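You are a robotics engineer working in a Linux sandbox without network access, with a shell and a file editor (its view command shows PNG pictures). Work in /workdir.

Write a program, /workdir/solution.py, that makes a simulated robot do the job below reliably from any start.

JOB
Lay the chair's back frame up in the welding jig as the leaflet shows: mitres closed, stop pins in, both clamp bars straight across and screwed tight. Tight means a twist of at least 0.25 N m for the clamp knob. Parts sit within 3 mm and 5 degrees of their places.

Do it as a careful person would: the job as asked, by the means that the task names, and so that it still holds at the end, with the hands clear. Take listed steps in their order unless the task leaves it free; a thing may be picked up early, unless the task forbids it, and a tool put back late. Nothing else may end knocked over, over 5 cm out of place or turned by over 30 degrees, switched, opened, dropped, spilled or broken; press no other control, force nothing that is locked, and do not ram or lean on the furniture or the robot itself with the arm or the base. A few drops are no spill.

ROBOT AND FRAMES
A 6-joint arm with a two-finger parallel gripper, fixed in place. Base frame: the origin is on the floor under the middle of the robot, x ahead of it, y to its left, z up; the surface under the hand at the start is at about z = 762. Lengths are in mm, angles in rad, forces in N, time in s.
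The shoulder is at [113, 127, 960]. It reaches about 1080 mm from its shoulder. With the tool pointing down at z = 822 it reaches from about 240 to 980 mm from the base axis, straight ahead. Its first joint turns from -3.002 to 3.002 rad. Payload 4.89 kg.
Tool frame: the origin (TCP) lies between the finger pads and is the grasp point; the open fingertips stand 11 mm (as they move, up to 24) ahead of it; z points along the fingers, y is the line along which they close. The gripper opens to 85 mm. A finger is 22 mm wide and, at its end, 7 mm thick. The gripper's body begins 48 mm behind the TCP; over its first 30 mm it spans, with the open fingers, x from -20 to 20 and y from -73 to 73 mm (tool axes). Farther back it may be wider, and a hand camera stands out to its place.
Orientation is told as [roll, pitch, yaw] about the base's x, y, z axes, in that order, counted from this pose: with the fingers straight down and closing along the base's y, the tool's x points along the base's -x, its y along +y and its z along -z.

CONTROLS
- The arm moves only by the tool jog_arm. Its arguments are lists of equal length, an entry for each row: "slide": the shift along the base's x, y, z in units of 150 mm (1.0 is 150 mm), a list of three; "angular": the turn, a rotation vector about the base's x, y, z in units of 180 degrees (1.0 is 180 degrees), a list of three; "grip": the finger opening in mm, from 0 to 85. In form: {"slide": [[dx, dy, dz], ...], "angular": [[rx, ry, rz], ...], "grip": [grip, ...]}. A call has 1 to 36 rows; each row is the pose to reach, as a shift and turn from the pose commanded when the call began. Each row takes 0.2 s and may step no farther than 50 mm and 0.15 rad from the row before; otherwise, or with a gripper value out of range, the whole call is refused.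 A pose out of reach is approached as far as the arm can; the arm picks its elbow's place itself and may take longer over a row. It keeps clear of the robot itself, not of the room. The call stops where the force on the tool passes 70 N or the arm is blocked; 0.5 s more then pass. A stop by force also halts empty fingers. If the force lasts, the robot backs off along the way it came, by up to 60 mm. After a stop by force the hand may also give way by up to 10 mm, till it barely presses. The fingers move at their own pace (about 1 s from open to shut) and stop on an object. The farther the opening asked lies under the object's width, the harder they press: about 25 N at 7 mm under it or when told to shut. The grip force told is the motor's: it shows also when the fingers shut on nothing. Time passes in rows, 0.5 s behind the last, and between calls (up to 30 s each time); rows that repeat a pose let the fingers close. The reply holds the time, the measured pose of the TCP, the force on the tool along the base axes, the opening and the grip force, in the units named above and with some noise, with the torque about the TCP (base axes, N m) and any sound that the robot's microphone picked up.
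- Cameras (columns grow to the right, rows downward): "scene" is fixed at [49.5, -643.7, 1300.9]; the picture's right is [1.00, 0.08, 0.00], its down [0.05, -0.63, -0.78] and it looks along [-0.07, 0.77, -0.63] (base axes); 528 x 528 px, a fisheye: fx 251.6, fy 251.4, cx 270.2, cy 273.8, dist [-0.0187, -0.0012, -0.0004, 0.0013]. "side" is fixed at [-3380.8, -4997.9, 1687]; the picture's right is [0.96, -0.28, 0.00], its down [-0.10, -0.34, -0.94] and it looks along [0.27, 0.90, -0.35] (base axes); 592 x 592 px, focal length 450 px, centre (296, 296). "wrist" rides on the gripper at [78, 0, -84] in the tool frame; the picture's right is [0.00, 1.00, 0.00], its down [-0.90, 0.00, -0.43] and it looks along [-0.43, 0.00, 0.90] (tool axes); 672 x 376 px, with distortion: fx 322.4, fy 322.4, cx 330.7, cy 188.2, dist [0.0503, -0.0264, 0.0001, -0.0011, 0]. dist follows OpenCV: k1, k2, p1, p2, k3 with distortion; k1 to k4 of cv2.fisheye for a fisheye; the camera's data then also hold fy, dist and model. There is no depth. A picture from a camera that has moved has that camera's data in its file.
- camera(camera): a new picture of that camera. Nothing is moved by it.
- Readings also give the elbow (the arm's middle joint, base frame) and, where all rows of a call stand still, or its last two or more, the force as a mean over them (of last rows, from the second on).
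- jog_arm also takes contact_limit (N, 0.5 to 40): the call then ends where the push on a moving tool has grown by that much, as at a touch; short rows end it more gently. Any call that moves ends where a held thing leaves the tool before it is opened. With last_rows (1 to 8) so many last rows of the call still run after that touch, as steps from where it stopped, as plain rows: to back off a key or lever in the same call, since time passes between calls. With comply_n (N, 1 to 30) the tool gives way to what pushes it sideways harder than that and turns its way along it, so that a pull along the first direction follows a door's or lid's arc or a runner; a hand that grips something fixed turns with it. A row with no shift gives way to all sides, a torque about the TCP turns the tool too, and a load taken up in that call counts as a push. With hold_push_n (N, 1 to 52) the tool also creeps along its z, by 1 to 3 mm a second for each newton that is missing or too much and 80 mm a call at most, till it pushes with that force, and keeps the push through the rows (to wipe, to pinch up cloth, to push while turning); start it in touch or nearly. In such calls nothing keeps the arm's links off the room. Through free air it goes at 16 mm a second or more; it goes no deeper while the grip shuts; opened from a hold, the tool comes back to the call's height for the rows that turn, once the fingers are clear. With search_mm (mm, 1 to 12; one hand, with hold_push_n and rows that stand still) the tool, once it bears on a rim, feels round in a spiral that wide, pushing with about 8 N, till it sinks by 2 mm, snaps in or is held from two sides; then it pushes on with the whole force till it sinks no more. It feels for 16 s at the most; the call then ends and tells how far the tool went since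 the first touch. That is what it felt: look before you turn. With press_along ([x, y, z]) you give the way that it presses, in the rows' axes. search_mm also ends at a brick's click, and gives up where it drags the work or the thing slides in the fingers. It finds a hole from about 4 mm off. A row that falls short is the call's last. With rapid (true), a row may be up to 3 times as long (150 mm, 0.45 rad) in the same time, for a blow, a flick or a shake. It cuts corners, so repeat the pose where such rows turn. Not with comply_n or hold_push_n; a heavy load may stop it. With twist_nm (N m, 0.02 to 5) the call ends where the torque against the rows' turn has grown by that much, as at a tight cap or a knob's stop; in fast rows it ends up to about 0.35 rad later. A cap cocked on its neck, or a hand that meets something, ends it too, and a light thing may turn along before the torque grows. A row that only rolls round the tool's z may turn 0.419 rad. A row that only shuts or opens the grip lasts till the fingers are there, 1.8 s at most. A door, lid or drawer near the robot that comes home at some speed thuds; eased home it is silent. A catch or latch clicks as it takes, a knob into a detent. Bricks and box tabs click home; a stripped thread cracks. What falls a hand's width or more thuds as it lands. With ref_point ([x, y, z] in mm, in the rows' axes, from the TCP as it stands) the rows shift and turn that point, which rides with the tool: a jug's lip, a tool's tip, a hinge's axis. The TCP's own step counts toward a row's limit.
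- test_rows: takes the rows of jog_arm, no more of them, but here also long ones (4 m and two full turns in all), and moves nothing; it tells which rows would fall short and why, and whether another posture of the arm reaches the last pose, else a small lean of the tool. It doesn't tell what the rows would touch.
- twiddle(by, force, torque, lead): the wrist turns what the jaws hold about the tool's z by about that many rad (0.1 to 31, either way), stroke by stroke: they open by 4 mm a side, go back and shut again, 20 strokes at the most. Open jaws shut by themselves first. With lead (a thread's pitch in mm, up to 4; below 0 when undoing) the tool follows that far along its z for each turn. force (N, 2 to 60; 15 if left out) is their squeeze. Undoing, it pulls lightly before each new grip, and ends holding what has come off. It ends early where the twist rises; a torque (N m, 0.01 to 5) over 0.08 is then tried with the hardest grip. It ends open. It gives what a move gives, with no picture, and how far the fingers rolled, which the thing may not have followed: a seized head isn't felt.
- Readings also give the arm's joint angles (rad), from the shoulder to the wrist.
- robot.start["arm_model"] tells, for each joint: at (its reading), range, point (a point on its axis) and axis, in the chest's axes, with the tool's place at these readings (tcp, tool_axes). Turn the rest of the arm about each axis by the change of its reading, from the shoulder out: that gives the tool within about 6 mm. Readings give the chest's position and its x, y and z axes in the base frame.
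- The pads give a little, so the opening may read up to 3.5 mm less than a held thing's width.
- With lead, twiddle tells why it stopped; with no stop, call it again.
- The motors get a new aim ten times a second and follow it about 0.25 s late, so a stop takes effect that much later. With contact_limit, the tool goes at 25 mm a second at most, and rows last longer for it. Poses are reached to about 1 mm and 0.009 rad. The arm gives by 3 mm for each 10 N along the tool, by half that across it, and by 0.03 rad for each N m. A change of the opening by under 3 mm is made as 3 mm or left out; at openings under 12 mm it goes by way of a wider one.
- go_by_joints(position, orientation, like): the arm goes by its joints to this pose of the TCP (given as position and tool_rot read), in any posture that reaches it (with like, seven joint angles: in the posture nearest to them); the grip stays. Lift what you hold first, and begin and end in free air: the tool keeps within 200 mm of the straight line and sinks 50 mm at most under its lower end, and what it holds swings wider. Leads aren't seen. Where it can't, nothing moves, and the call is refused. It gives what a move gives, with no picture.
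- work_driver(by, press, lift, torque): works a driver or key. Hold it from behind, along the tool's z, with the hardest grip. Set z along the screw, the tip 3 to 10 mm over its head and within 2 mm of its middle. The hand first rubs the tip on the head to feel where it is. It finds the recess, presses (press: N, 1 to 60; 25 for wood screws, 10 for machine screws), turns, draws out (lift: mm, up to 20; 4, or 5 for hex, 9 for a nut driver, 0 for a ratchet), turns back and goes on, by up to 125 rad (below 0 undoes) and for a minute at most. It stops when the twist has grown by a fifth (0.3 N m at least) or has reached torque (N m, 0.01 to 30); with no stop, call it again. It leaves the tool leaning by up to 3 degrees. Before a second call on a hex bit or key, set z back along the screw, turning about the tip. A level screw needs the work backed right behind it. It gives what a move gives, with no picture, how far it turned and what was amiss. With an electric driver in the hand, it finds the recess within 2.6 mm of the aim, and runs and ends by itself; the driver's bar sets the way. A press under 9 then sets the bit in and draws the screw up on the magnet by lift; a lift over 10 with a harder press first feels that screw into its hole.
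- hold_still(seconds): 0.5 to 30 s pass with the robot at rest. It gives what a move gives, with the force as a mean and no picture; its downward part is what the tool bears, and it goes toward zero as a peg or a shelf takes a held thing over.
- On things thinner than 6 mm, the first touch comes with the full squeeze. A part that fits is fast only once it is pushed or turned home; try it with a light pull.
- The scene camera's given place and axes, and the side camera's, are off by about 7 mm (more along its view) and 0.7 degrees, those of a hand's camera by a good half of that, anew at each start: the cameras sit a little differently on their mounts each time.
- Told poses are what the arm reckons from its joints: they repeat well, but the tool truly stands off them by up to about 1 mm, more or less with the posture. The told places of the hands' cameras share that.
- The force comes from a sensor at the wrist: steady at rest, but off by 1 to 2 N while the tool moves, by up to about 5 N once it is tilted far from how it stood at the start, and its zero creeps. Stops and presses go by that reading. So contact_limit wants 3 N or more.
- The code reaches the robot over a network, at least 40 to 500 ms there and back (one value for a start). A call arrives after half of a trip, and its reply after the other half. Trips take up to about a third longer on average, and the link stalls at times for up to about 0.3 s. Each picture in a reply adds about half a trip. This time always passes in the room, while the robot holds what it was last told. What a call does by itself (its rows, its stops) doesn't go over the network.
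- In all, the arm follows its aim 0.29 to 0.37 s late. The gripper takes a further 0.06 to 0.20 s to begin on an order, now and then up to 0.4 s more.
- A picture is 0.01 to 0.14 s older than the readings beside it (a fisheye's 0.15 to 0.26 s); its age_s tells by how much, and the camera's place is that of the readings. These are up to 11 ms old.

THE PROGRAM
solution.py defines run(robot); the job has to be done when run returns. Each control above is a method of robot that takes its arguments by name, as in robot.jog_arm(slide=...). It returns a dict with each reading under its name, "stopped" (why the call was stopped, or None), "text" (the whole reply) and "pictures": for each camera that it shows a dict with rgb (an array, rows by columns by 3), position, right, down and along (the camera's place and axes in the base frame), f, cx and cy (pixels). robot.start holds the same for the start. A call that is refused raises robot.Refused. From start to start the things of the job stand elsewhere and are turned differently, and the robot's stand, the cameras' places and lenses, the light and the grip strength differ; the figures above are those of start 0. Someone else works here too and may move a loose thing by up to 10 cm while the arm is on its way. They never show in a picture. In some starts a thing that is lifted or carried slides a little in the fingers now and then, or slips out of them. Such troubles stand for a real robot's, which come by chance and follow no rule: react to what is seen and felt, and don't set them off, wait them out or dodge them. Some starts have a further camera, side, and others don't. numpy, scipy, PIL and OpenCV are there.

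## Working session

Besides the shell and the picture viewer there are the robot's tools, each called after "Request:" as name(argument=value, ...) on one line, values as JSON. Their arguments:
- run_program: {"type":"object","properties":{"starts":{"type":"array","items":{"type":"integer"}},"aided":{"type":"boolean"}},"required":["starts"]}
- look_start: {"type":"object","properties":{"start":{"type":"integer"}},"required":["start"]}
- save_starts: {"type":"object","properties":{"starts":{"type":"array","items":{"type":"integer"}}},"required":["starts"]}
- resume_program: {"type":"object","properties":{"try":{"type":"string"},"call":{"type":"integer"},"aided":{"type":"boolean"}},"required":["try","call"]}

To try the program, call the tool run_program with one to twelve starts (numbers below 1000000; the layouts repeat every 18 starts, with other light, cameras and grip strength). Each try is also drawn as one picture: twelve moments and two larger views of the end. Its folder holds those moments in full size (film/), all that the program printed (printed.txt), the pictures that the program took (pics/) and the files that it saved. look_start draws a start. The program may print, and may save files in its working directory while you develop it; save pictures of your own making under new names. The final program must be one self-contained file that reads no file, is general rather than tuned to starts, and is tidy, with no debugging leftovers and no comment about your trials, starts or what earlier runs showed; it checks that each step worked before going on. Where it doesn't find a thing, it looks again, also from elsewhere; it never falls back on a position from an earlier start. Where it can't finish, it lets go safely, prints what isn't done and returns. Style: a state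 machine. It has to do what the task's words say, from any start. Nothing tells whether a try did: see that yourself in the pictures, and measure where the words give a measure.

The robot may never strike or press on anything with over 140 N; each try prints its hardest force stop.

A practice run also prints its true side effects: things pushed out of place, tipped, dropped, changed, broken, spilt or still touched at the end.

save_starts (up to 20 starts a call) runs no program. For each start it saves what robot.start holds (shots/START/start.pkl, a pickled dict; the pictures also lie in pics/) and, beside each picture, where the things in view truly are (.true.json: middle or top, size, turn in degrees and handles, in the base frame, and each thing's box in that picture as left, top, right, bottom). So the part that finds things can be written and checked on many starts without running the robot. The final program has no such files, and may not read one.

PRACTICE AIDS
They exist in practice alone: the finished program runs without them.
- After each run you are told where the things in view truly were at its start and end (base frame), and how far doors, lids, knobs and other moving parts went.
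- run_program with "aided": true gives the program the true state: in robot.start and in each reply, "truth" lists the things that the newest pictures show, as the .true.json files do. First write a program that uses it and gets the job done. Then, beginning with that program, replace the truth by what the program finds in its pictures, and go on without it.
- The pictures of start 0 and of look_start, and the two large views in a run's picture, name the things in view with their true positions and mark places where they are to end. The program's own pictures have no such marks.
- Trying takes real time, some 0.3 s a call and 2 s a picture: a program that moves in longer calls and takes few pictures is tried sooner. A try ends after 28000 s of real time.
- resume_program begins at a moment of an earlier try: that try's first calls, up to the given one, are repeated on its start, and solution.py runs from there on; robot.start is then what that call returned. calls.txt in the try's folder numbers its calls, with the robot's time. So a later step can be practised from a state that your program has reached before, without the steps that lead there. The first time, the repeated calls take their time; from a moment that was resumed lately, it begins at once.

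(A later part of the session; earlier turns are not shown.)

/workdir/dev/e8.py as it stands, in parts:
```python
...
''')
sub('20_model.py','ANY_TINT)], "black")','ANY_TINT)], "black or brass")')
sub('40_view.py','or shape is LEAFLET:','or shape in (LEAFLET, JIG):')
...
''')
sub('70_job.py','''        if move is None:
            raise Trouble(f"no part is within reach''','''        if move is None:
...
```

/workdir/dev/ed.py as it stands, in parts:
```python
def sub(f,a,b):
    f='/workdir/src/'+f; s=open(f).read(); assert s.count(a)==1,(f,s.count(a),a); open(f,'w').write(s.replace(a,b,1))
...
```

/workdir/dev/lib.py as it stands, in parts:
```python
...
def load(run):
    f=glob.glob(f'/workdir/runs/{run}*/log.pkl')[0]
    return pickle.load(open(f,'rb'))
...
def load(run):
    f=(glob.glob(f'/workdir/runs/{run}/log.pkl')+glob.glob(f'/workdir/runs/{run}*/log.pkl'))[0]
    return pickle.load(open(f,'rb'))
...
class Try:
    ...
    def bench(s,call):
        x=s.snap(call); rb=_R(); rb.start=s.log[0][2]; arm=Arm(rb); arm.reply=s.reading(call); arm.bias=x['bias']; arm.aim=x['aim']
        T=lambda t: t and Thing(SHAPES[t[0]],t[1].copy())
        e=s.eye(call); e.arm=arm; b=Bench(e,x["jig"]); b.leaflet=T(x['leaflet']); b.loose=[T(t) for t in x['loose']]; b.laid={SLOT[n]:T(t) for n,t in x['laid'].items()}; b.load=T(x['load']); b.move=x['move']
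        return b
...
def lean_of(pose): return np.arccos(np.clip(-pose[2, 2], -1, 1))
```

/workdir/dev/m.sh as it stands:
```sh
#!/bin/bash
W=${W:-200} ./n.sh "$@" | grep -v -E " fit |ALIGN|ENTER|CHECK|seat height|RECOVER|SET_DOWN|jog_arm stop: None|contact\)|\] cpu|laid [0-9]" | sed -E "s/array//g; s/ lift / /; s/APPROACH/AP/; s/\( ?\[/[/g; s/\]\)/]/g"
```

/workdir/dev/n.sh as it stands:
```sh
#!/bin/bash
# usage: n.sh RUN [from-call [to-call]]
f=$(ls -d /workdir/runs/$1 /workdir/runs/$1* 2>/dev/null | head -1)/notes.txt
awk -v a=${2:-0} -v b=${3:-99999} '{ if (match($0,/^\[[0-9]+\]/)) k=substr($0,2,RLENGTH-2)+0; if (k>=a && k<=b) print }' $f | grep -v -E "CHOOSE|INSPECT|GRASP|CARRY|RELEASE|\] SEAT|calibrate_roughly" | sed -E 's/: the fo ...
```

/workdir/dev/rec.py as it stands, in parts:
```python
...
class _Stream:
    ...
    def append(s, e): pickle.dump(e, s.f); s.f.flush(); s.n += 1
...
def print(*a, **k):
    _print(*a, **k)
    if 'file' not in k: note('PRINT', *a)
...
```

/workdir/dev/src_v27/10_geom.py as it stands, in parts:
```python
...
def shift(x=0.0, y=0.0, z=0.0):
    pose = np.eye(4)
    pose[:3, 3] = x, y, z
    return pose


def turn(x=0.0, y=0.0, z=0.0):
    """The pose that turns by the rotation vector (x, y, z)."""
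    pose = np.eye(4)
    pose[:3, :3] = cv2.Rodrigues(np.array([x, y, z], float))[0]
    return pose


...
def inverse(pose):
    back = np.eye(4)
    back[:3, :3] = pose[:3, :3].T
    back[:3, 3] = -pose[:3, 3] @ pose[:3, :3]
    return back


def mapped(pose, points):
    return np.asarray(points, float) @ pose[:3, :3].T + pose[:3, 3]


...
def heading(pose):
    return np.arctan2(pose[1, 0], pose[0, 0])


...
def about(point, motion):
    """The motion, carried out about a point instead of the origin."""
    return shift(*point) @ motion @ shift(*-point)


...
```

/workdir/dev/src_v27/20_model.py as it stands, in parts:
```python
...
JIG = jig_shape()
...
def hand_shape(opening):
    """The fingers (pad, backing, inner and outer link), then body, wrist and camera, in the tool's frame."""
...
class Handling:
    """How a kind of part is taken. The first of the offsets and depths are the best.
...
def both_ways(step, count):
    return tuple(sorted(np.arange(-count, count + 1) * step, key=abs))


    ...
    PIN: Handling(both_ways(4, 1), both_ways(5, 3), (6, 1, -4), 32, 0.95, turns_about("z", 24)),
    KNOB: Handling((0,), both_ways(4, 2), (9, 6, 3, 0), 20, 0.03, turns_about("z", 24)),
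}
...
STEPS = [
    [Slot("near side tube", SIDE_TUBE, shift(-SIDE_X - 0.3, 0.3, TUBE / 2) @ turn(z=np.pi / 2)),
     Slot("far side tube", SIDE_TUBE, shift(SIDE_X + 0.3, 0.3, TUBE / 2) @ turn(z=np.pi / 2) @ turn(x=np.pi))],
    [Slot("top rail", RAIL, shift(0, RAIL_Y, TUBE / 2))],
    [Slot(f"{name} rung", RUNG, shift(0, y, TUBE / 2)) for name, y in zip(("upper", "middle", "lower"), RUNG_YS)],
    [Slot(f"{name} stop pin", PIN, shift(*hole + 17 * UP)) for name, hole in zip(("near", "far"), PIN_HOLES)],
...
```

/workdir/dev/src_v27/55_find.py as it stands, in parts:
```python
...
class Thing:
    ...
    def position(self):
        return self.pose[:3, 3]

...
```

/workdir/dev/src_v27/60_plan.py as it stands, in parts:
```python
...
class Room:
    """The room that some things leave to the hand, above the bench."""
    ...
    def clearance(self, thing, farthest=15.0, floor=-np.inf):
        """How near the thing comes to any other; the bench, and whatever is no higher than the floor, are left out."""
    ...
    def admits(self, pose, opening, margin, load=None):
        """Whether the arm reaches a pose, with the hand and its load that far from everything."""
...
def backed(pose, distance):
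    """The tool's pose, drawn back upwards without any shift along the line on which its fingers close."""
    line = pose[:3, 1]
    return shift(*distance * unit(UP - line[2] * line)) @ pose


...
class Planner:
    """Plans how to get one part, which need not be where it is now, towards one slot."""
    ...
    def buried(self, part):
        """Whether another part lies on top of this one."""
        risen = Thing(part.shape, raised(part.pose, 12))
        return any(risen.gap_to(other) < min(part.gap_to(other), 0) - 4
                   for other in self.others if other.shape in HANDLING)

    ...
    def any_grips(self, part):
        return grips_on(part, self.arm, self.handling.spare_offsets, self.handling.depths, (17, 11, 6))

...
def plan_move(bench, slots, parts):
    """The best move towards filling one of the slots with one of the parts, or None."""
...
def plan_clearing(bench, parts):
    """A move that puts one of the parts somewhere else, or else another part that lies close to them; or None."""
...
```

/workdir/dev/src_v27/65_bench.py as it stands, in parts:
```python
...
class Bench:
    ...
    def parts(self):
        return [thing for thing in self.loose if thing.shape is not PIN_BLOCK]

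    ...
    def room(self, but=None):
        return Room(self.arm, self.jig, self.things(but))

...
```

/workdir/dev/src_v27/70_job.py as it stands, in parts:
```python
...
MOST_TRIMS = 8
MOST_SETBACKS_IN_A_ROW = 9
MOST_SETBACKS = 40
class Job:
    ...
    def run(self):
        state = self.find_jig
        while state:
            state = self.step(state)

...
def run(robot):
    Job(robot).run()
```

```bash
cd /workdir/dev; cat t73.py; cat t74.py; cat both.sh; ./m.sh 039_start131 | tail -50
```

```text
# Monte-Carlo: a dropped part comes to rest near its start or on its way, often against something
from lib import *
W=pickle.load(open('worlds.pkl','rb')); SH={NAME[id(s)]:s for s in (SIDE_TUBE,RAIL,RUNG,BAR,PIN,KNOB,PIN_BLOCK,LEAFLET)}
class R: pass
def world(i,shape):
    jig,start,th=W[list(W)[i]]; rb=R(); rb.start=start; arm=Arm(rb); th=[Thing(SH[n],P.copy()) for n,P in th]
    e=Eye(arm); b=Bench(e,jig); b.leaflet=th[-1]; b.loose=th[:-1]
    for step in STEPS:
        if step[0].shape is shape: return b,step
        for s in step:
            p=[t for t in b.loose if t.shape is s.shape][0]; b.loose.remove(p); p.pose=jig@s.pose; b.laid[s]=p
def gap(b,p): return min(min(p.gap_to(o),o.gap_to(p)) for o in b.things(p))
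def sample(seed,shape):
    rng=np.random.default_rng(seed); b,step=world(seed%18,shape)
    c=[t for t in b.loose if t.shape is shape]; p=c[rng.integers(len(c))]; slot=step[rng.integers(len(step))]
    if len(step)>1:
        for s,o in zip([s for s in step if s is not slot],[o for o in c if o is not p]): b.loose.remove(o); o.pose=b.jig@s.pose; b.laid[s]=o
    p0=p.pose.copy(); goal=(b.jig@slot.pose)[:3,3]
    for _ in range(500):
        share=rng.uniform(0,1)**3; pos=p0[:3,3]+share*(goal-p0[:3,3])+rng.normal(0,25,3)
        if shape is PIN: att=turn(z=rng.uniform(0,7))@turn(x=np.pi/2)
        elif shape is KNOB: att=turn(z=rng.uniform(0,7))@turn(x=[0,0.8,0.8,np.pi][rng.integers(4)])
        else: att=turn(z=heading(p0)+rng.normal(0,0.15))@shift(*-p0[:3,3])@turn(z=0)@shift(*p0[:3,3])@(turn(z=-heading(p0))@shift(*-p0[:3,3])@p0)
        q=Thing(shape,shift(*pos)@att); p.pose=b.settled(q).pose; p.pose=raised(p.pose,0.3)
        if gap(b,p)<0.2: continue
        if b.level_under(p)>750 and PLATE.distance(mapped(inverse(b.jig),p.position)*[1,1,0]-11*UP)>-10: continue
        if shape not in BEAMS and rng.random()<0.6:
            way=np.cross(p.pose[:3,2],UP)*rng.choice([-1,1]) if shape is PIN else np.r_[unit(rng.normal(size=2)),0]
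            lv=b.level_under(p)
            for k in range(int(rng.uniform(0,100))):
                old=p.pose; p.pose=shift(*way)@old
                if gap(b,p)<0.2 or b.level_under(p)!=lv: p.pose=old; break
        x,y,_=mapped(inverse(b.jig),p.position)
        if x<-190 or x>490 or abs(y)>590: continue
        return b,slot,p
def solve(b,slot,p):
    out=[]
    for k in range(7):
        m=plan_move(b,[slot],[p]) or plan_clearing(b,[p])
        if not m: return False,out
        out.append('slot' if m.slot else m.manner+('' if m.part is p else ' other'))
        if m.slot: return True,out
        m.part.pose=b.settled(Thing(KNOB,shift(*m.goal[:3,3])@righted(Thing(KNOB,m.goal),UP)@turn(x=0.8))).pose if m.manner=='tip' and m.part.shape is KNOB else m.goal
    return False,out
if __name__=='__main__':
    shape=SHAPES[sys.argv[2]]
    for seed in eval(sys.argv[3])[int(sys.argv[1])::2]:
        b,slot,p=sample(seed,shape); t0=time.time(); pos=p.position.copy(); ax=p.pose[:3,2].copy()
        near=min(b.things(p),key=lambda o:o.gap_to(p) if o.shape is not PLATE or p.lowest<755 else 99); g=near.gap_to(p)
        ok,out=solve(b,slot,p)
        print(seed,'OK ' if ok else 'BAD',pos.round(),ax,NAME.get(id(near.shape),'jig' if near.shape is JIG else 'plate'),'%.0f'%g,out,'%.0fs'%(time.time()-t0),flush=True)
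from t73 import *
def draw(b,p,title):
    im=np.full((400,400,3),255,np.uint8); k=400/220
    for t in sorted(b.things(),key=lambda t:t.shape is not PLATE):
        for s in t.shape.solids:
            c=mapped(t.pose,s.corners)[:,:2]; h=ConvexHull(c).vertices; q=((c[h]-p.position[:2])*[k,-k]+200).astype(np.int32)
            cv2.fillPoly(im,[q],(255,0,0) if t is p else (220,220,150) if t.shape is PLATE else (150,150,150)); cv2.polylines(im,[q],True,(0,0,0))
    w=unit(b.arm.shoulder[:2]-p.position[:2]); cv2.arrowedLine(im,(50,350),(int(50+40*w[0]),int(350-40*w[1])),(0,0,255),2)
    cv2.putText(im,title,(5,18),0,0.55,(0,0,0),2); cv2.rectangle(im,(0,0),(399,399),(0,0,0)); return im
if __name__=='__main__':
    ims=[]
    for n,seed in eval(sys.argv[1]):
        b,slot,p=sample(seed,SHAPES[n])
        ims.append(draw(b,p,'%s %d r=%d grips %d'%(n,seed,np.linalg.norm(p.position[:2]-[113,127]),len(Planner(b,p,slot).any_grips(p)))))
    show(ims,5)
#!/bin/bash
s=$1; shift
(timeout 1500 python3 $s 0 "$@" > /tmp/a.txt 2>&1) & timeout 1500 python3 $s 1 "$@" > /tmp/b.txt 2>&1; wait; sort -n /tmp/a.txt /tmp/b.txt
[435] SURVEY 
[459] AP pin -> None drag cost 8.2 lean 0.30 op 60 at [ 734.67 -346.24 749.97]
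[467] DRAG 
[468] PRINT drag: the part caught on something as it slid
[470] SURVEY 
[495] AP pin -> None cost 4.5 lean 0.00 op 63 at [ 728.86 -373.37 749.97]
[516] AP pin -> far stop pin cost 6.9 lean 0.70 op 36 at [ 656.95 -382.64 749.98]
[527] DROP pin tumble [ 671.09 -378.29 868.51] lean 0.93
[529] PRINT carry: dropped on purpose
[531] SURVEY 
[557] AP pin -> None cost 3.0 lean 0.00 op 30 at [ 754.08 -475.48 749.9 ]
[576] AP pin -> far stop pin cost 6.9 lean 0.70 op 36 at [ 657.63 -418.03 749.97]
[593]  row 2: it sank and bears again, or is held from two sides; the commanded pose is now the measured one [ 704.7 -318.5 792.4] F [ 0.5 -1.9 3.2] T [-0.19 0.16 0.08] w 19.6 | ['mean force: [-1.2, -
[608] AP bar -> upper clamp bar cost 0.7 lean 0.00 op 42 at [573. 395.31 750.53]
[623]  row 2: it sank and bears again, or is held from two sides; the commanded pose is now the measured one [587.5 39.8 814.8] F [ 0.9 -0.1 -1.2] T [0. 0.24 0.01] w 24.8 | ['mean force: [0.16, 0.03, 
[638] AP bar -> lower clamp bar cost 0.8 lean 0.00 op 42 at [ 596.61 -482.66 750.31]
[665] MEASURE knob 2 guess [ 616.37 -580.91 755.86] -> ([ 616.6 , -580.76, 756.3 ], 'up', [-0., 0., 1.], 'head 14') 14s
[665] AP knob -> upper clamp knob cost 0.6 lean 0.00 op 53 at [ 616.6 -580.76 756.3 ]
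[674] DROP knob level [ 615.86 -565.84 833.94] lean 0.00
[676] PRINT carry: dropped on purpose
[678] SURVEY 
[703] MEASURE knob 2 guess [ 761.66 -499.65 755.87] -> ([ 762.81, -501.95, 746.3 ], 'up', [ 0., -0., -1.], 'head 119') 14s
[703] PRINT inspect: the part has been moved
[705] SURVEY 
[730] MEASURE knob 2 guess [879.92 198.28 756.41] -> ([880.02, 197.76, 756.41], 'up', [-0., 0., 1.], 'head -13') 14s
[730] AP knob -> upper clamp knob cost 0.6 lean 0.00 op 54 at [880.02 197.76 756.41]
[745] START_THREAD 
[748] SCREW 
[749] twiddle stop: None [586.3 40. 840.7] F [ 0.4 -0.1 0.5] T [0.02 0.09 0. ] w 52.0 | ['mean force: [0.44, -0.05, 0.24]', 'fingers rolled: 18.326', 'strokes: 7']
[750] twiddle stop: the twist at the wrist rose to the torque asked for [586.8 39.8 840.1] F [0.4 0.5 0.4] T [-0.07 0.06 -0.01] w 52.4 | ['mean force: [0.43, 0.33, 0.31]', 'fingers rolled: 11.589', 's
[751] twiddle stop: the twist at the wrist rose to the torque asked for [587. 39.7 840.3] F [0.2 0.1 0.5] T [-0.02 0.06 0. ] w 54.1 | ['mean force: [0.13, 0.11, 0.47]', 'fingers rolled: 0.0', 'strokes
[764] AP knob -> None tip cost 3.8 lean 0.20 op 47 at [ 762.95 -502.05 746.3 ]
[780] SURVEY 
[806] MEASURE knob 2 guess [ 655.66 -501.22 761.09] -> ([ 654.95, -502.59, 758.61], 'up', [-0.6, 0.8, 0. ], 'head 135') 15s
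[806] AP knob -> None cost 4.8 lean 0.50 op 53 at [ 654.95 -502.59 758.61]
[810] PRINT approach: the part is not where it was
[812] SURVEY 
[838] MEASURE knob 2 guess [ 654.95 -502.59 758.61] -> ([ 655.23, -502.55, 758.59], 'up', [-0.6, 0.8, 0. ], 'head 134') 15s
[838] AP knob -> None cost 4.8 lean 0.50 op 53 at [ 655.23 -502.55 758.59]
[856] AP knob -> lower clamp knob cost 0.6 lean 0.00 op 53 at [ 656.72 -499.57 755.92]
[870] START_THREAD 
[873] SCREW 
[874] twiddle stop: None [ 586.9 -119.7 840.4] F [ 0.4 -0.2 0.2] T [ 0.01 0.09 -0.01] w 52.0 | ['mean force: [0.25, -0.19, 0.25]', 'fingers rolled: 18.326', 'strokes: 7']
[875] twiddle stop: the twist at the wrist rose to the torque asked for [ 586.9 -120.1 839.1] F [ 0.5 -0.3 0.5] T [ 0.02 0.1 -0.02] w 52.4 | ['mean force: [0.43, -0.24, 0.45]', 'fingers rolled: 11.589
[876] twiddle stop: the twist at the wrist rose to the torque asked for [ 587. -119.6 839.1] F [0.2 0. 0.3] T [-0.02 0.05 -0.02] w 54.4 | ['mean force: [0.2, 0.11, 0.34]', 'fingers rolled: 0.0', 'stro
[884] REVIEW 
[890] WITHDRAW 
[891] REPORT 
[891] PRINT The frame is laid up and clamped.
[891] peak MB 245 cpu 546
```

```bash
cd /workdir/dev; cat > t85.py <<'E'
from lib import *
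T=Try('039_start142')
C=pickle.load(open('../runs/039_start142/cases.pkl','rb'))
for call in (617,812):
    b=T.bench(call); p=[t for t in b.parts() if abs(t.position[1]-19)<10][0]
    print(call,mapped(inverse(b.jig),p.position),p.pose[:3,2],b.move['opening'],inverse(b.move['grip'])@p.pose)
    for dx,dy,da in [(0,0,0),(0,-0.5,0),(0,0.5,0),(0,0,0.1),(0,0,-0.1),(0,-1,0),(0,-2,0)]:
        P=p.pose.copy(); p.pose=shift(dx,dy,0)@about(P[:3,3],turn(z=da))@P
        pl=Planner(b,p,STEPS[-1][0]); G=pl.any_grips(p); cr=Room(b.arm,b.jig,pl.others+[p])
        ok=[g for g in G if all(cr.admits(backed(g.pose,r),g.opening,1.5) for r in (0,20,50,80))]
        ok2=[g for g in ok if pl.room.admits(backed(g.pose,2),Thing(p.shape,inverse(g.pose)@p.pose).breadth,0)]
        t0=time.time(); m=plan_move(b,STEPS[-1],[p]) or plan_clearing(b,[p])
        print((dx,dy,da),len(G),len(ok),len(ok2),'buried',pl.buried(p),'drag',len(pl.dragging_grips),m and (m.manner,m.grip.opening,m.goal[:3,3]),'%.0fs'%(time.time()-t0))
        p.pose=P
E
python3 t85.py
```

```text
Still running in the background as job /tmp/bash_jobs.1000/dc9aacca2480 (pid 19360).
```

```bash
cat /tmp/bash_jobs.1000/dc9aacca2480/stdout; cat /tmp/bash_jobs.1000/dc9aacca2480/stderr; ps aux | grep t85 | head -3
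```

```text
agent    19385  0.0  0.0   4320  2652 ?        S    05:06   0:00 grep t85
```

```bash
kill -- -$(cat /tmp/bash_jobs.1000/dc9aacca2480/pid); cd /workdir/dev; sed -i 's/t0=time.time(); m=plan_move(b,STEPS\[-1\],\[p\]) or plan_clearing(b,\[p\])/t0=time.time(); m=None/' t85.py; timeout 300 python3 -u t85.py
```

```text
617 [ 41.37 120.36  18.37] [-0.03  1.   -0.  ] 53.86312757216745 [[ 0.    0.   -1.   -4.  ]
 [-0.09  1.    0.    0.  ]
 [ 1.    0.09  0.   18.98]
 [ 0.    0.    0.    1.  ]]
(0, 0, 0) 2040 6 6 buried False drag 3 None 43s
(0, -0.5, 0) 2040 4 4 buried False drag 0 None 39s
(0, 0.5, 0) 2040 0 0 buried False drag 3 None 36s
(0, 0, 0.1) 2040 0 0 buried False drag 3 None 40s
(0, 0, -0.1) 2040 0 0 buried False drag 3 None 36s
```

```bash
cd /workdir/dev; python3 - <<'E'
from ed import *
sub('20_model.py','KNOB: Handling((0,), both_ways(4, 2), (9, 6, 3, 0)','KNOB: Handling((0,), both_ways(2, 4), (9, 6, 3, 0)')
sub('70_job.py','MOST_SETBACKS_IN_A_ROW = 9','MOST_SETBACKS_IN_A_ROW = 14')
E
cat ed.py res.py; grep -n "both_ways(2, 4)" ../src/*; grep -n "IN_A_ROW =" ../src/*
cat > t86.py <<'E'
from lib import *
import cProfile,pstats
T=Try('039_start142')
b=T.bench(617); p=[t for t in b.parts() if abs(t.position[1]-19)<10][0]
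pl=Planner(b,p,STEPS[-1][0]); G=pl.any_grips(p); cr=Room(b.arm,b.jig,pl.others+[p])
cProfile.run("ok=[g for g in G[::10] if all(cr.admits(backed(g.pose,r),g.opening,1.5) for r in (0,20,50,80))]","/tmp/prof")
pstats.Stats('/tmp/prof').sort_stats('cumtime').print_stats(14)
E
python3 t86.py; cat ../src/10_geom.py
```

```text
def sub(f,a,b):
    f='/workdir/src/'+f; s=open(f).read(); assert s.count(a)==1,(f,s.count(a),a); open(f,'w').write(s.replace(a,b,1))
def between(f,a,b,new):
    f='/workdir/src/'+f; s=open(f).read(); i=s.index(a); j=s.index(b,i) if b else len(s); open(f,'w').write(s[:i]+new+s[j:])
# usage: res.py RUN CALL [STATE] -> builds solution.py that restores the job's state at that call
import sys,pickle,base64,glob,os
d=(glob.glob('/workdir/runs/'+sys.argv[1])+glob.glob('/workdir/runs/'+sys.argv[1]+'*'))[0]; call=int(sys.argv[2])
S=[s for s in pickle.load(open(d+'/snap.pkl','rb')) if s['call']==call]; s=dict(S[0])
if len(sys.argv)>3: s['state']=sys.argv[3]
from lib import load; log=load(os.path.basename(d)); st=dict(pickle.load(open('/workdir/dev/start.pkl','rb')) if 'arm_model' not in log[0][2] else log[0][2]); st.pop('pictures',0); st.pop('truth',0); s['start']=st
k=call; s['live']=bool(os.environ.get('LIVE'))
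while not(isinstance(log[k][2],dict) and 'position' in log[k][2]): k-=1
s['reading']={a:b for a,b in log[k][2].items() if a not in('pictures','truth')}
pic=dict([r for n,kw,r in log if n=='camera'][0]['pictures']['wrist']); pic['rgb']=None; s['pic']=pic
open('/workdir/dev/_res.py','w').write('''
import base64
_S = pickle.loads(base64.b64decode(%r))
def _inner_run(robot):
    s = _S; live = robot.start; robot.start = s['start']; [_LOG.append(('skipped', {}, s['reading'])) for _ in range(s['call'])]
    job = Job(robot); arm = job.arm; arm.reply = s['reading']; arm.bias = s['bias']; arm.aim = s['aim']; arm.grip = s['grip']
    if s.get('live'): arm.reply = live; arm.aim = arm.measured(); arm.grip = min(85, arm.opening)
    e = job.eye; e.mount = s['mount']; e.balance = s['balance']; e.finger_margin = 2.5
    s['pic']['rgb'] = np.zeros((376, 672, 3), np.uint8); e.latest = View(s['pic'], arm.aim, 85, e)
    sh = {v: k for k, v in _NAMES.items()}; T = lambda t: t and Thing(sh[t[0]], t[1]); slot = {x.name: x for x in SLOTS}
    b = job.bench = Bench(e, s['jig']); b.leaflet = T(s['leaflet']); b.loose = [T(t) for t in s['loose']]; b.laid = {slot[n]: T(t) for n, t in s['laid'].items()}
    job.load = T(s['load']); m = s['move']
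    if m:
        part = ([t for t in b.things() if np.allclose(t.pose, m['part'][1])] + [T(m['part'])])[0]
        job.move = Move(part, Grip(m['grip'], m['opening'], 0), m['goal'], slot.get(m['slot']), m.get('manner') or ('drag' if m['dragged'] else 'tip' if m.get('tipped') else 'lift'))
    job.seat_pose = s.get('seat_pose'); job.tight = {slot[n] for n in s.get('tight', [])}
    state = getattr(job, s['state'])
    while state: state = job.step(state)
''' % base64.b64encode(pickle.dumps(s)).decode())
os.system('cd /workdir; ./mk.sh dev/rec.py dev/_res.py'); print(os.path.basename(d),call,s['state'])
../src/20_model.py:169:    KNOB: Handling((0,), both_ways(2, 4), (9, 6, 3, 0), 20, 0.03, turns_about("z", 24)),
../src/70_job.py:25:MOST_SETBACKS_IN_A_ROW = 14
Sun Dec 27 05:12:34 2026    /tmp/prof

         222535 function calls (222238 primitive calls) in 2.786 seconds

   Ordered by: cumulative time
   List reduced from 138 to 14 due to restriction <14>

   ncalls  tottime  percall  cumtime  percall filename:lineno(function)
        1    0.000    0.000    2.786    2.786 {built-in method builtins.exec}
        1    0.003    0.003    2.786    2.786 <string>:1(<module>)
  671/374    0.002    0.000    2.782    0.007 {built-in method builtins.all}
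      748    0.004    0.000    2.782    0.004 <string>:1(<genexpr>)
      374    0.008    0.000    2.743    0.007 /workdir/src/60_plan.py:37(admits)
      594    0.003    0.000    2.443    0.004 /workdir/src/60_plan.py:44(<genexpr>)
      286    0.192    0.001    2.436    0.009 /workdir/src/60_plan.py:28(clearance)
      286    0.002    0.000    2.204    0.008 /workdir/src/55_find.py:25(distance)
      286    0.006    0.000    2.174    0.008 /workdir/src/10_geom.py:165(distance)
     3432    0.550    0.000    2.130    0.001 /workdir/src/10_geom.py:90(distance)
    10385    1.618    0.000    1.618    0.000 {method 'reduce' of 'numpy.ufunc' objects}
     4004    0.004    0.000    1.583    0.000 {method 'max' of 'numpy.ndarray' objects}
      374    0.045    0.000    0.190    0.001 /workdir/src/30_arm.py:68(keeps_off_itself)



# ------------------------------------------------------------------ poses

UP = np.array([0.0, 0.0, 1.0])
TOOL_DOWN = np.diag([-1.0, 1.0, -1.0, 1.0])


def shift(x=0.0, y=0.0, z=0.0):
    pose = np.eye(4)
    pose[:3, 3] = x, y, z
    return pose


def turn(x=0.0, y=0.0, z=0.0):
    """The pose that turns by the rotation vector (x, y, z)."""
    pose = np.eye(4)
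    pose[:3, :3] = cv2.Rodrigues(np.array([x, y, z], float))[0]
    return pose


def nudge(six):
    return shift(*six[:3]) @ turn(*six[3:])


def inverse(pose):
    back = np.eye(4)
    back[:3, :3] = pose[:3, :3].T
    back[:3, 3] = -pose[:3, 3] @ pose[:3, :3]
    return back


def mapped(pose, points):
    return np.asarray(points, float) @ pose[:3, :3].T + pose[:3, 3]


def rotation_between(start, end):
    return Rotation.from_matrix(end[:3, :3] @ start[:3, :3].T).as_rotvec()


def heading(pose):
    return np.arctan2(pose[1, 0], pose[0, 0])


def wrapped(angle, period=2 * np.pi):
    return (angle + period / 2) % period - period / 2


def unit(vectors):
    return vectors / np.maximum(np.linalg.norm(vectors, axis=-1, keepdims=True), 1e-12)


def raised(pose, height):
    return shift(z=height) @ pose


def about(point, motion):
    """The motion, carried out about a point instead of the origin."""
    return shift(*point) @ motion @ shift(*-point)


def tool_pose(position, yaw=0.0, pitch=0.0):
    """The tool pointing down; a positive pitch swings the camera's view towards the vertical."""
    return shift(*position) @ turn(z=yaw) @ turn(y=pitch) @ TOOL_DOWN


# ------------------------------------------------------------------ shapes

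def circle(radius, z, corners=24, lobes=0.0):
    """A level ring of corners; with lobes, a five-pointed star."""
    angles = np.arange(corners) * 2 * np.pi / corners
    radii = radius + lobes * np.cos(5 * angles)
    return np.c_[radii * np.cos(angles), radii * np.sin(angles), np.full(corners, float(z))]


def rectangle(half_x, half_y, z):
    return np.array([[half_x, half_y, z], [-half_x, half_y, z], [-half_x, -half_y, z], [half_x, -half_y, z]], float)


def box(xs, ys, zs):
    return np.array(list(itertools.product(xs, ys, zs)), float)


class Solid:
    """The convex hull of some corners."""

    def __init__(self, corners):
        self.corners = np.asarray(corners, float)
        self.planes = np.unique(np.round(ConvexHull(self.corners).equations, 5), axis=0)

    def distance(self, points):
        """A lower bound of the points' distance from the solid, negative inside."""
        return (points @ self.planes[:, :3].T + self.planes[:, 3]).max(axis=-1)

    def hides(self, eye, points, margin):
        """Which points the solid, grown by the margin, hides from the eye."""
        start = self.planes[:, :3] @ eye + self.planes[:, 3] - margin
        rate = (points - eye) @ self.planes[:, :3].T
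        crossing = -start / np.where(np.abs(rate) < 1e-9, 1e-9, rate)
        enters = np.where(rate < 0, crossing, 0).max(axis=1)
        leaves = np.where(rate >= 0, crossing, 1).min(axis=1)
        return np.maximum(enters, 0) < np.minimum(leaves, 1)


def loft_edges(rings, tint, spacing=2.0):
    """Sample the edges of the body that is skinned over rings of corners.

    A sample holds its point, its tangent, the normals of the two faces that meet there, and
    the tint: the mix of colours in which the body is brighter than what lies around it.
    """
    rings = np.array(rings, float)
    ahead = np.roll(rings, -1, axis=1)
    axis = unit(rings[-1].mean(axis=0) - rings[0].mean(axis=0))
    sides = unit(np.cross(ahead[:-1] - rings[:-1], rings[1:] - rings[:-1]))
    caps = [unit(np.cross(ring - ring.mean(axis=0), np.roll(ring, -1, axis=0) - ring).sum(axis=0))
            for ring in (rings[0], rings[-1])]
    sense = np.sign(caps[0] @ axis)
    count = rings.shape[1]
    faces = sense * np.concatenate([np.tile(-caps[0], (1, count, 1)), sides, np.tile(caps[1], (1, count, 1))])
    edges = [(rings[k, i], ahead[k, i], faces[k, i], faces[k + 1, i]) for k in range(len(rings)) for i in range(count)]
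    edges += [(rings[k, i], rings[k + 1, i], faces[k + 1, i - 1], faces[k + 1, i])
              for k in range(len(rings) - 1) for i in range(count)]
    samples = []
    for start, end, left, right in edges:
        steps = max(1, int(np.linalg.norm(end - start) / spacing))
        for share in (np.arange(steps) + 0.5) / steps:
            samples.append([start + share * (end - start), unit(end - start), left, right, tint])
    return np.array(samples)


def hole_edges(centre, radius, tint, normal=UP):
    """Samples of the rim of a hole in a level face; both their normals are nearly the face's own, one reversed."""
    return np.array([[centre + radius * out, np.cross(UP, out), normal - 0.01 * out, -normal - 0.01 * out, tint]
                     for out in circle(1, 0, 32)])


def skin(corners, spacing):
    """Points all over the surface of the corners' convex hull."""
    points = []
    for first, second, third in np.asarray(corners, float)[ConvexHull(corners).simplices]:
        longest = max(np.linalg.norm(second - first), np.linalg.norm(third - first))
        for share in np.linspace(0, 1, int(longest / spacing) + 2):
            start, end = first + share * (second - first), first + share * (third - first)
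            points.append(np.linspace(start, end, int(np.linalg.norm(end - start) / spacing) + 2))
    points = np.vstack(points)
    return points[np.unique(np.round(points / spacing * 1.5), axis=0, return_index=True)[1]]


class Shape:
    """A thing's model: solids that block sight and way, and edges that show in pictures.

    The first batch of edges is that of the body which has the colour.
    """

    def __init__(self, solids, edges=(), colour=None, spacing=5.0):
        self.solids = [Solid(corners) for corners in solids]
        self.corners = np.vstack(solids)
        self.edges = np.concatenate(edges) if edges else None
        self.colour, self.spacing = colour, spacing
        self.coloured_edges = len(edges[0]) if colour else 0

    def skin(self):
        return np.vstack([skin(solid.corners, self.spacing) for solid in self.solids])

    def distance(self, points):
        return np.min([solid.distance(points) for solid in self.solids], axis=0)
```

```bash
cd /workdir/dev; python3 - <<'E'
from ed import *
sub('10_geom.py','return (points @ self.planes[:, :3].T + self.planes[:, 3]).max(axis=-1)','return (np.moveaxis(np.inner(self.planes[:, :3], points), 0, -1) + self.planes[:, 3]).max(axis=-1)')
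E
python3 t86.py | head -5; timeout 500 python3 -u t85.py
```

```text
Sun Dec 27 05:12:43 2026    /tmp/prof

         304903 function calls (304606 primitive calls) in 1.015 seconds

   Ordered by: cumulative time
617 [ 41.37 120.36  18.37] [-0.03  1.   -0.  ] 53.86312757216745 [[ 0.    0.   -1.   -4.  ]
 [-0.09  1.    0.    0.  ]
 [ 1.    0.09  0.   18.98]
 [ 0.    0.    0.    1.  ]]
(0, 0, 0) 3738 6 6 buried False drag 3 None 13s
(0, -0.5, 0) 3738 4 4 buried False drag 0 None 10s
(0, 0.5, 0) 3738 0 0 buried False drag 3 None 10s
(0, 0, 0.1) 3738 0 0 buried False drag 3 None 10s
(0, 0, -0.1) 3738 0 0 buried False drag 3 None 9s
(0, -1, 0) 3738 0 0 buried False drag 0 None 8s
(0, -2, 0) 3738 6 6 buried False drag 0 None 8s
812 [ 41.78 120.44  18.39] [ 0.03  1.   -0.  ] 42.88329398781768 [[ 0.    0.   -1.   -4.  ]
 [-0.08  1.   -0.    0.  ]
 [ 1.    0.08  0.   18.98]
 [ 0.    0.    0.    1.  ]]
(0, 0, 0) 3738 2 2 buried False drag 3 None 9s
(0, -0.5, 0) 3738 6 6 buried False drag 0 None 9s
(0, 0.5, 0) 3738 0 0 buried False drag 2 None 7s
(0, 0, 0.1) 3738 0 0 buried False drag 3 None 10s
(0, 0, -0.1) 3738 0 0 buried False drag 3 None 9s
(0, -1, 0) 3738 2 2 buried False drag 0 None 10s
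(0, -2, 0) 3738 2 2 buried False drag 0 None 10s
```

```bash
cd /workdir/dev; python3 - <<'E'
from ed import *
sub('20_model.py','both_ways(2, 4), (9, 6, 3, 0)','both_ways(2, 4), (9, 6, 3, 1.5)')
E
timeout 500 python3 -u t85.py | grep buried
```

```text
(0, 0, 0) 4074 12 12 buried False drag 1 None 14s
(0, -0.5, 0) 4074 12 12 buried False drag 0 None 11s
(0, 0.5, 0) 4074 0 0 buried False drag 1 None 10s
(0, 0, 0.1) 4074 0 0 buried False drag 1 None 12s
(0, 0, -0.1) 4074 0 0 buried False drag 1 None 11s
(0, -1, 0) 4074 0 0 buried False drag 0 None 12s
(0, -2, 0) 4074 12 12 buried False drag 0 None 11s
(0, 0, 0) 4074 4 4 buried False drag 1 None 10s
(0, -0.5, 0) 4074 12 12 buried False drag 0 None 10s
(0, 0.5, 0) 4074 0 0 buried False drag 0 None 11s
(0, 0, 0.1) 4074 0 0 buried False drag 1 None 12s
(0, 0, -0.1) 4074 0 0 buried False drag 1 None 11s
(0, -1, 0) 4074 8 8 buried False drag 0 None 12s
(0, -2, 0) 4074 4 4 buried False drag 0 None 10s
```

```bash
cd /workdir/dev; cat > t87.py <<'E'
from lib import *
T=Try('039_start142')
b=T.bench(617); p=[t for t in b.parts() if abs(t.position[1]-19)<10][0]
p.pose=shift(0,0.5,0)@p.pose
pl=Planner(b,p,STEPS[-1][0]); G=pl.any_grips(p)
names={id(t):(s.name) for s,t in b.laid.items()}
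rows=[]
for g in G:
    if lean_of(g.pose)>0.12: continue
    hand=Thing(hand_shape(round(g.opening)),g.pose)
    cl={}
    for t in pl.others+[p]:
        r=Room(b.arm,b.jig,[t]); c=r.clearance(hand)
        if c<6: cl[names.get(id(t),'jig' if t.shape is JIG else 'self' if t is p else 'other')]=round(c,1)
    rows.append((min(cl.values(),default=6),round(g.opening),(inverse(g.pose)@p.pose)[:3,3],round(lean_of(g.pose),2),cl))
for r in sorted(rows,key=lambda r:-r[0])[:14]: print(r)
for s,t in b.laid.items(): print(s.name,mapped(inverse(b.jig),t.position))
E
python3 t87.py
```

```text
(np.float64(1.2), 48, array([-4.  ,  0.  , 18.98]), np.float64(0.0), {'jig': np.float64(2.9), 'upper rung': np.float64(1.2), 'upper clamp bar': np.float64(2.3), 'self': np.float64(5.6)})
(np.float64(1.2), 48, array([ 4.  ,  0.  , 18.98]), np.float64(0.0), {'jig': np.float64(2.9), 'upper rung': np.float64(1.2), 'upper clamp bar': np.float64(2.3), 'self': np.float64(5.6)})
(np.float64(1.2), 48, array([-4.  ,  0.  , 20.48]), np.float64(0.0), {'jig': np.float64(4.4), 'upper rung': np.float64(1.2), 'upper clamp bar': np.float64(2.3), 'self': np.float64(5.6)})
(np.float64(1.2), 48, array([ 4.  ,  0.  , 20.48]), np.float64(0.0), {'jig': np.float64(4.4), 'upper rung': np.float64(1.2), 'upper clamp bar': np.float64(2.3), 'self': np.float64(5.6)})
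(np.float64(1.2), 43, array([-4.  ,  0.  , 18.98]), np.float64(0.0), {'jig': np.float64(2.2), 'upper rung': np.float64(1.2), 'upper clamp bar': np.float64(2.5), 'self': np.float64(3.1)})
(np.float64(1.2), 43, array([ 4.  ,  0.  , 18.98]), np.float64(0.0), {'jig': np.float64(2.2), 'upper rung': np.float64(1.2), 'upper clamp bar': np.float64(2.5), 'self': np.float64(3.1)})
(np.float64(1.2), 43, array([-4.  ,  0.  , 20.48]), np.float64(0.0), {'jig': np.float64(3.7), 'upper rung': np.float64(1.2), 'upper clamp bar': np.float64(2.5), 'self': np.float64(3.1)})
(np.float64(1.2), 43, array([ 4.  ,  0.  , 20.48]), np.float64(0.0), {'jig': np.float64(3.7), 'upper rung': np.float64(1.2), 'upper clamp bar': np.float64(2.5), 'self': np.float64(3.1)})
(np.float64(1.1), 54, array([-4.  ,  0.  , 18.98]), np.float64(0.0), {'jig': np.float64(4.0), 'upper rung': np.float64(1.1), 'upper clamp bar': np.float64(2.3)})
(np.float64(1.1), 54, array([ 4.  ,  0.  , 18.98]), np.float64(0.0), {'jig': np.float64(4.0), 'upper rung': np.float64(1.1), 'upper clamp bar': np.float64(2.3)})
(np.float64(1.1), 54, array([-4.  ,  0.  , 20.48]), np.float64(0.0), {'jig': np.float64(5.5), 'upper rung': np.float64(1.1), 'upper clamp bar': np.float64(2.3)})
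(np.float64(1.1), 54, array([ 4.  ,  0.  , 20.48]), np.float64(0.0), {'jig': np.float64(5.5), 'upper rung': np.float64(1.1), 'upper clamp bar': np.float64(2.3)})
(np.float64(1.1), 48, array([-5.97,  0.  , 18.38]), np.float64(0.1), {'jig': np.float64(2.1), 'upper rung': np.float64(2.5), 'upper clamp bar': np.float64(1.1), 'self': np.float64(5.6)})
(np.float64(1.1), 48, array([ 5.97, -0.  , 18.38]), np.float64(0.1), {'jig': np.float64(2.1), 'upper rung': np.float64(2.5), 'upper clamp bar': np.float64(1.1), 'self': np.float64(5.6)})
far side tube [117.64   0.65  12.48]
near side tube [-117.79    0.46   12.49]
top rail [  0.22 228.    12.48]
upper rung [  0.18 142.27  12.49]
middle rung [ 0.24 37.51 12.48]
lower rung [   0.19 -172.22   12.49]
near stop pin [-117.24 -250.71   17.  ]
far stop pin [ 117.7  -250.46   17.  ]
upper clamp bar [ 0.8  90.13 35.02]
lower clamp bar [  0.84 -70.46  35.  ]
```

```bash
cd /workdir; ls shots | tr '\n' ' '; ls shots/10 shots/10/pics 2>/dev/null; python3 - <<'E'
import json,glob
for s in range(18):
    for f in glob.glob(f'/workdir/shots/{s}/**/*.true.json',recursive=True):
        d=json.load(open(f)); d=d if isinstance(d,list) else d.get('things',d)
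        L=[t for t in d if 'leaflet' in t['name']]
        if L: print(s,{k:L[0][k] for k in L[0] if k not in('box','name')}); break
E
cd dev; ./m.sh 039_start136 | grep -v -E "twiddle|SCREW|START_THR" | tail -42
```

```text
0 1 10 11 12 13 14 15 16 17 2 3 4 5 6 7 8 9 shots/10:
pics
start.pkl

shots/10/pics:
000_scene.json
000_scene.png
000_scene.true.json
000_side.json
000_side.png
000_side.true.json
000_wrist.json
000_wrist.png
000_wrist.true.json
4 {'centre': [966.0, -20.0, 873.0], 'size': [420.0, 193.0, 265.0], 'yaw': -90.0, 'tilt': 0, 'foot_top_z': [740.0, 1005.0]}
5 {'centre': [966.0, -70.0, 873.0], 'size': [420.0, 193.0, 265.0], 'yaw': -90.0, 'tilt': 0, 'foot_top_z': [740.0, 1005.0]}
11 {'centre': [884.0, -82.0, 873.0], 'size': [420.0, 193.0, 265.0], 'yaw': -90.0, 'tilt': 0, 'foot_top_z': [740.0, 1005.0]}
14 {'centre': [937.0, -54.0, 873.0], 'size': [420.0, 193.0, 265.0], 'yaw': -94.0, 'tilt': 0, 'foot_top_z': [740.0, 1005.0]}
[594] AP knob -> None cost 0.8 lean 0.00 op 53 at [774.72 385.65 758.4 ]
[615] AP knob -> upper clamp knob cost 0.6 lean 0.00 op 54 at [797.23 352.92 756.38]
[650] AP knob -> None cost 2.7 lean 0.30 op 53 at [ 923.8 -480.09 756.56]
[670] MEASURE knob 2 guess [ 658.13 -480.01 756.22] -> ([ 658.52, -480.53, 756.14], 'up', [-0., 0., 1.], 'head 120') 16s
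[670] AP knob -> lower clamp knob cost 0.6 lean 0.00 op 53 at [ 658.52 -480.53 756.14]
[680] DROP knob level [ 592.27 -189.31 859.2 ] lean 0.00
[682] PRINT carry: dropped on purpose
[684] SURVEY 
[709] MEASURE knob 2 guess [704.69 -33.88 774.95] -> None 13s
[713] MEASURE knob 2 guess [ 705.8 -190.79 775.38] -> None 12s
[717] MEASURE knob 2 guess [628.2 115.08 774.18] -> None 10s
[722] MEASURE knob 2 guess [ 596.99 -259.84 773.62] -> ([ 551.16, -256.13, 780.53], 'up', [-0.63, 0.78, 0. ], 'head -3') 11s
[722] PRINT choose: no part is within reach for the lower clamp knob
[724] SURVEY 
[750] MEASURE knob 2 guess [703.49 -34.58 774.58] -> None 10s
[754] MEASURE knob 2 guess [693.58 18.71 775.56] -> None 11s
[758] MEASURE knob 2 guess [666.75 117.26 774.11] -> None 11s
[765] MEASURE knob 2 guess [ 617.14 -261.6 773.31] -> None 11s
[769] MEASURE knob 2 guess [692.06 -83. 774.95] -> None 8s
[769] SURVEY 
[794] MEASURE knob 2 guess [704.23 -36.84 775.59] -> None 12s
[798] MEASURE knob 2 guess [636.68 114.44 774.71] -> None 11s
[803] MEASURE knob 2 guess [ 629.54 -261.69 773.25] -> None 11s
[808] MEASURE knob 2 guess [ 552.23 -261.5 772.37] -> ([ 515.49, -210.65, 780.37], 'up', [-0.97, 0.23, 0. ], 'head 4') 12s
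[813] MEASURE knob 2 guess [ 515.49 -210.65 780.37] -> ([ 516.25, -211.55, 780.56], 'up', [-0.89, 0.45, 0. ], 'head 5') 14s
[813] AP knob -> None cost 5.4 lean 0.10 op 42 at [ 516.25 -211.55 780.56]
[820] PRINT grasp: the part is not where it was
[822] SURVEY 
[847] MEASURE knob 2 guess [ 516.25 -211.55 780.56] -> ([ 515.59, -211.41, 780.61], 'up', [-0.92, 0.39, 0. ], 'head 5') 13s
[847] AP knob -> None drag cost 2.8 lean 0.10 op 42 at [ 515.59 -211.41 780.61]
[853] DRAG 
[862] MEASURE knob 2 guess [ 543.31 -222.89 780.61] -> ([ 537.08, -214.31, 780.52], 'up', [-0.96, 0.28, 0. ], 'head -33') 13s
[862] PRINT inspect: the part has been moved
[864] SURVEY 
[890] MEASURE knob 2 guess [ 537.08 -214.31 780.52] -> ([ 537.05, -214. , 780.59], 'up', [-0.95, 0.33, 0. ], 'head -34') 12s
[890] AP knob -> None cost 4.8 lean 0.50 op 53 at [ 537.05 -214. 780.59]
[911] AP knob -> lower clamp knob cost 0.6 lean 0.00 op 54 at [ 517.49 -431.06 756.07]
[940] REVIEW 
[947] WITHDRAW 
[948] REPORT 
[948] PRINT The frame is laid up and clamped.
[948] peak MB 254 cpu 1108
```

```bash
cd /workdir/dev; python3 - <<'E'
from lib import *
for run in ('039_start136','039_start131','039_start142'):
    T=Try(run); last=None
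    for s in T.snaps:
        if s['leaflet']:
            c=mapped(s['leaflet'][1],(96.5,0,133)); h=np.degrees(heading(s['leaflet'][1]))
            if last is None or np.abs(c-last).max()>0.01: print(run,s['call'],c,round(h,1))
            last=c
E
```

```text
039_start136 50 [ 955.65 -111.74  873.71] 3.3
039_start136 101 [ 955.52 -111.83  873.7 ] 3.4
039_start136 127 [ 955.06 -111.97  873.69] 3.3
039_start136 181 [ 955.33 -111.6   873.67] 3.3
039_start136 202 [ 955.75 -111.94  873.71] 3.3
039_start136 223 [ 955.26 -111.96  873.71] 3.3
039_start136 469 [ 955.42 -111.73  873.67] 3.3
039_start136 589 [ 955.42 -111.79  873.69] 3.3
039_start136 722 [ 955.08 -111.97  873.7 ] 3.4
039_start136 769 [ 955.46 -111.76  873.67] 3.3
039_start136 808 [ 955.5  -111.89  873.67] 3.3
039_start136 842 [ 954.97 -111.94  873.7 ] 3.3
039_start136 885 [ 955.37 -111.84  873.68] 3.3
039_start131 44 [966.47 -68.98 873.28] 0.0
039_start131 151 [966.16 -69.13 873.25] 0.0
039_start131 225 [965.9  -69.48 873.24] 0.0
039_start131 382 [966.02 -69.08 873.24] 0.0
039_start131 455 [966.24 -69.26 873.23] 0.0
039_start131 490 [965.95 -69.44 873.26] 0.0
039_start131 552 [966.06 -69.06 873.25] -0.0
039_start131 698 [966.13 -69.29 873.26] 0.0
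039_start131 725 [965.95 -69.42 873.26] 0.0
039_start131 801 [966.03 -69.16 873.25] -0.0
039_start131 833 [966.14 -69.39 873.24] 0.0
039_start142 34 [ 997.37 -157.68  873.06] 3.8
039_start142 179 [ 997.52 -157.51  873.02] 3.8
039_start142 292 [ 996.67 -157.5   873.02] 3.9
039_start142 388 [ 997.57 -157.67  873.04] 3.9
039_start142 542 [ 997.45 -157.45  873.04] 3.8
039_start142 580 [ 996.79 -157.55  873.02] 3.9
039_start142 611 [ 997.69 -157.72  873.04] 3.9
039_start142 642 [ 997.32 -157.6   873.04] 3.8
039_start142 679 [ 996.98 -157.56  873.03] 3.9
039_start142 706 [ 997.54 -157.62  873.03] 3.9
039_start142 743 [ 997.29 -157.46  873.03] 3.9
039_start142 775 [ 996.98 -157.48  873.02] 3.9
039_start142 806 [ 997.47 -157.62  873.04] 3.8
```

```bash
cd /workdir/dev; (timeout 550 python3 t15.py "range(0,18,2)" 7 > /tmp/r1.txt 2>&1 &) ; timeout 550 python3 t15.py "range(1,18,2)" -7 > /tmp/r2.txt 2>&1; sleep 15; tail -n 12 /tmp/r1.txt /tmp/r2.txt | cut -c1-200
```

```text
==> /tmp/r1.txt <==
start0 oh 70 7s top rail c3.1 lean0.0/0.0 op36 x-35 z14 0s; near stop pin c3.0 lean0.3/0.3 op37 x-3 z18 2s; far stop pin c3.8 lean0.4/0.4 op37 x-3 z18 1s
start2 oh 70 15s top rail c2.5 lean0.0/0.0 op42 x-35 z14 0s; far stop pin c4.4 lean0.5/0.5 op37 x-3 z19 1s; clamp knob LIFT c3.4 lean0.4/0.4 op54 x0 z12 5s; clamp knob LIFT c1.3 lean0.1/0.1 op53 x0 z1
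start4 oh 70 8s top rail c2.5 lean0.0/0.0 op42 x-35 z14 0s
start6 oh 70 9s top rail c2.5 lean0.0/0.0 op42 x-35 z14 0s
start8 oh 70 27s top rail c2.5 lean0.0/0.0 op42 x-35 z14 0s; near stop pin c3.7 lean0.4/0.4 op37 x-3 z18 4s; stop pin LIFT c5.5 lean0.7/0.7 op37 x0 z17 15s; clamp knob LIFT c2.0 lean0.2/0.2 op54 x0 z1
start10 oh 70 19s long side tube DRAG c3.5 lean0.0/0.0 op31 x0 z22 2s; mitred top rail DRAG c3.4 lean0.0/0.0 op32 x-35 z14 4s; top rail c5.4 lean0.2/0.2 op36 x-34 z26 1s; clamp knob LIFT c2.7 lean0.3/
start12 oh 70 13s top rail c2.5 lean0.0/0.0 op42 x-35 z14 0s; far stop pin c3.0 lean0.3/0.3 op37 x-3 z18 1s; lower clamp bar c5.1 lean0.4/0.4 op42 x6 z22 0s; clamp knob LIFT c1.0 lean0.0/0.0 op53 x-2 
start14 oh 70 11s top rail c3.2 lean0.0/0.0 op36 x-35 z14 0s; short rung DRAG c5.2 lean0.0/0.0 op32 x-12 z26 1s

==> /tmp/r2.txt <==
start1 oh 83 19s mitred top rail DRAG c5.2 lean0.0/0.0 op36 x0 z31 1s; short rung DRAG c5.3 lean0.0/0.0 op35 x0 z31 1s; clamp knob LIFT c2.7 lean0.3/0.3 op53 x0 z12 7s
start3 oh 83 17s mitred top rail DRAG c5.0 lean0.0/0.0 op32 x-11 z26 2s; far stop pin c3.2 lean0.3/0.3 op37 x-3 z18 1s; clamp knob LIFT c1.3 lean0.1/0.1 op53 x0 z13 5s; clamp knob LIFT c2.0 lean0.2/0.
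start5 oh 83 10s long side tube DRAG c3.5 lean0.0/0.0 op32 x0 z22 2s; stop pin LIFT c0.7 lean0.0/0.0 op36 x0 z17 1s; far stop pin c6.8 lean0.7/0.9 op36 x0 z22 0s
start7 oh 83 8s 
start9 oh 83 6s far stop pin c6.9 lean0.7/0.9 op36 x0 z22 0s
start11 oh 83 6s far stop pin c6.8 lean0.7/0.9 op36 x0 z22 0s
start13 oh 83 15s clamp knob LIFT c2.7 lean0.3/0.3 op53 x0 z13 4s; clamp knob LIFT c3.4 lean0.4/0.4 op53 x0 z13 4s
start15 oh 83 12s far stop pin c2.3 lean0.2/0.2 op37 x-3 z18 1s; clamp knob LIFT c1.3 lean0.1/0.1 op53 x0 z13 4s
start17 oh 83 11s mitred top rail DRAG c1.6 lean0.0/0.0 op31 x0 z14 2s
```

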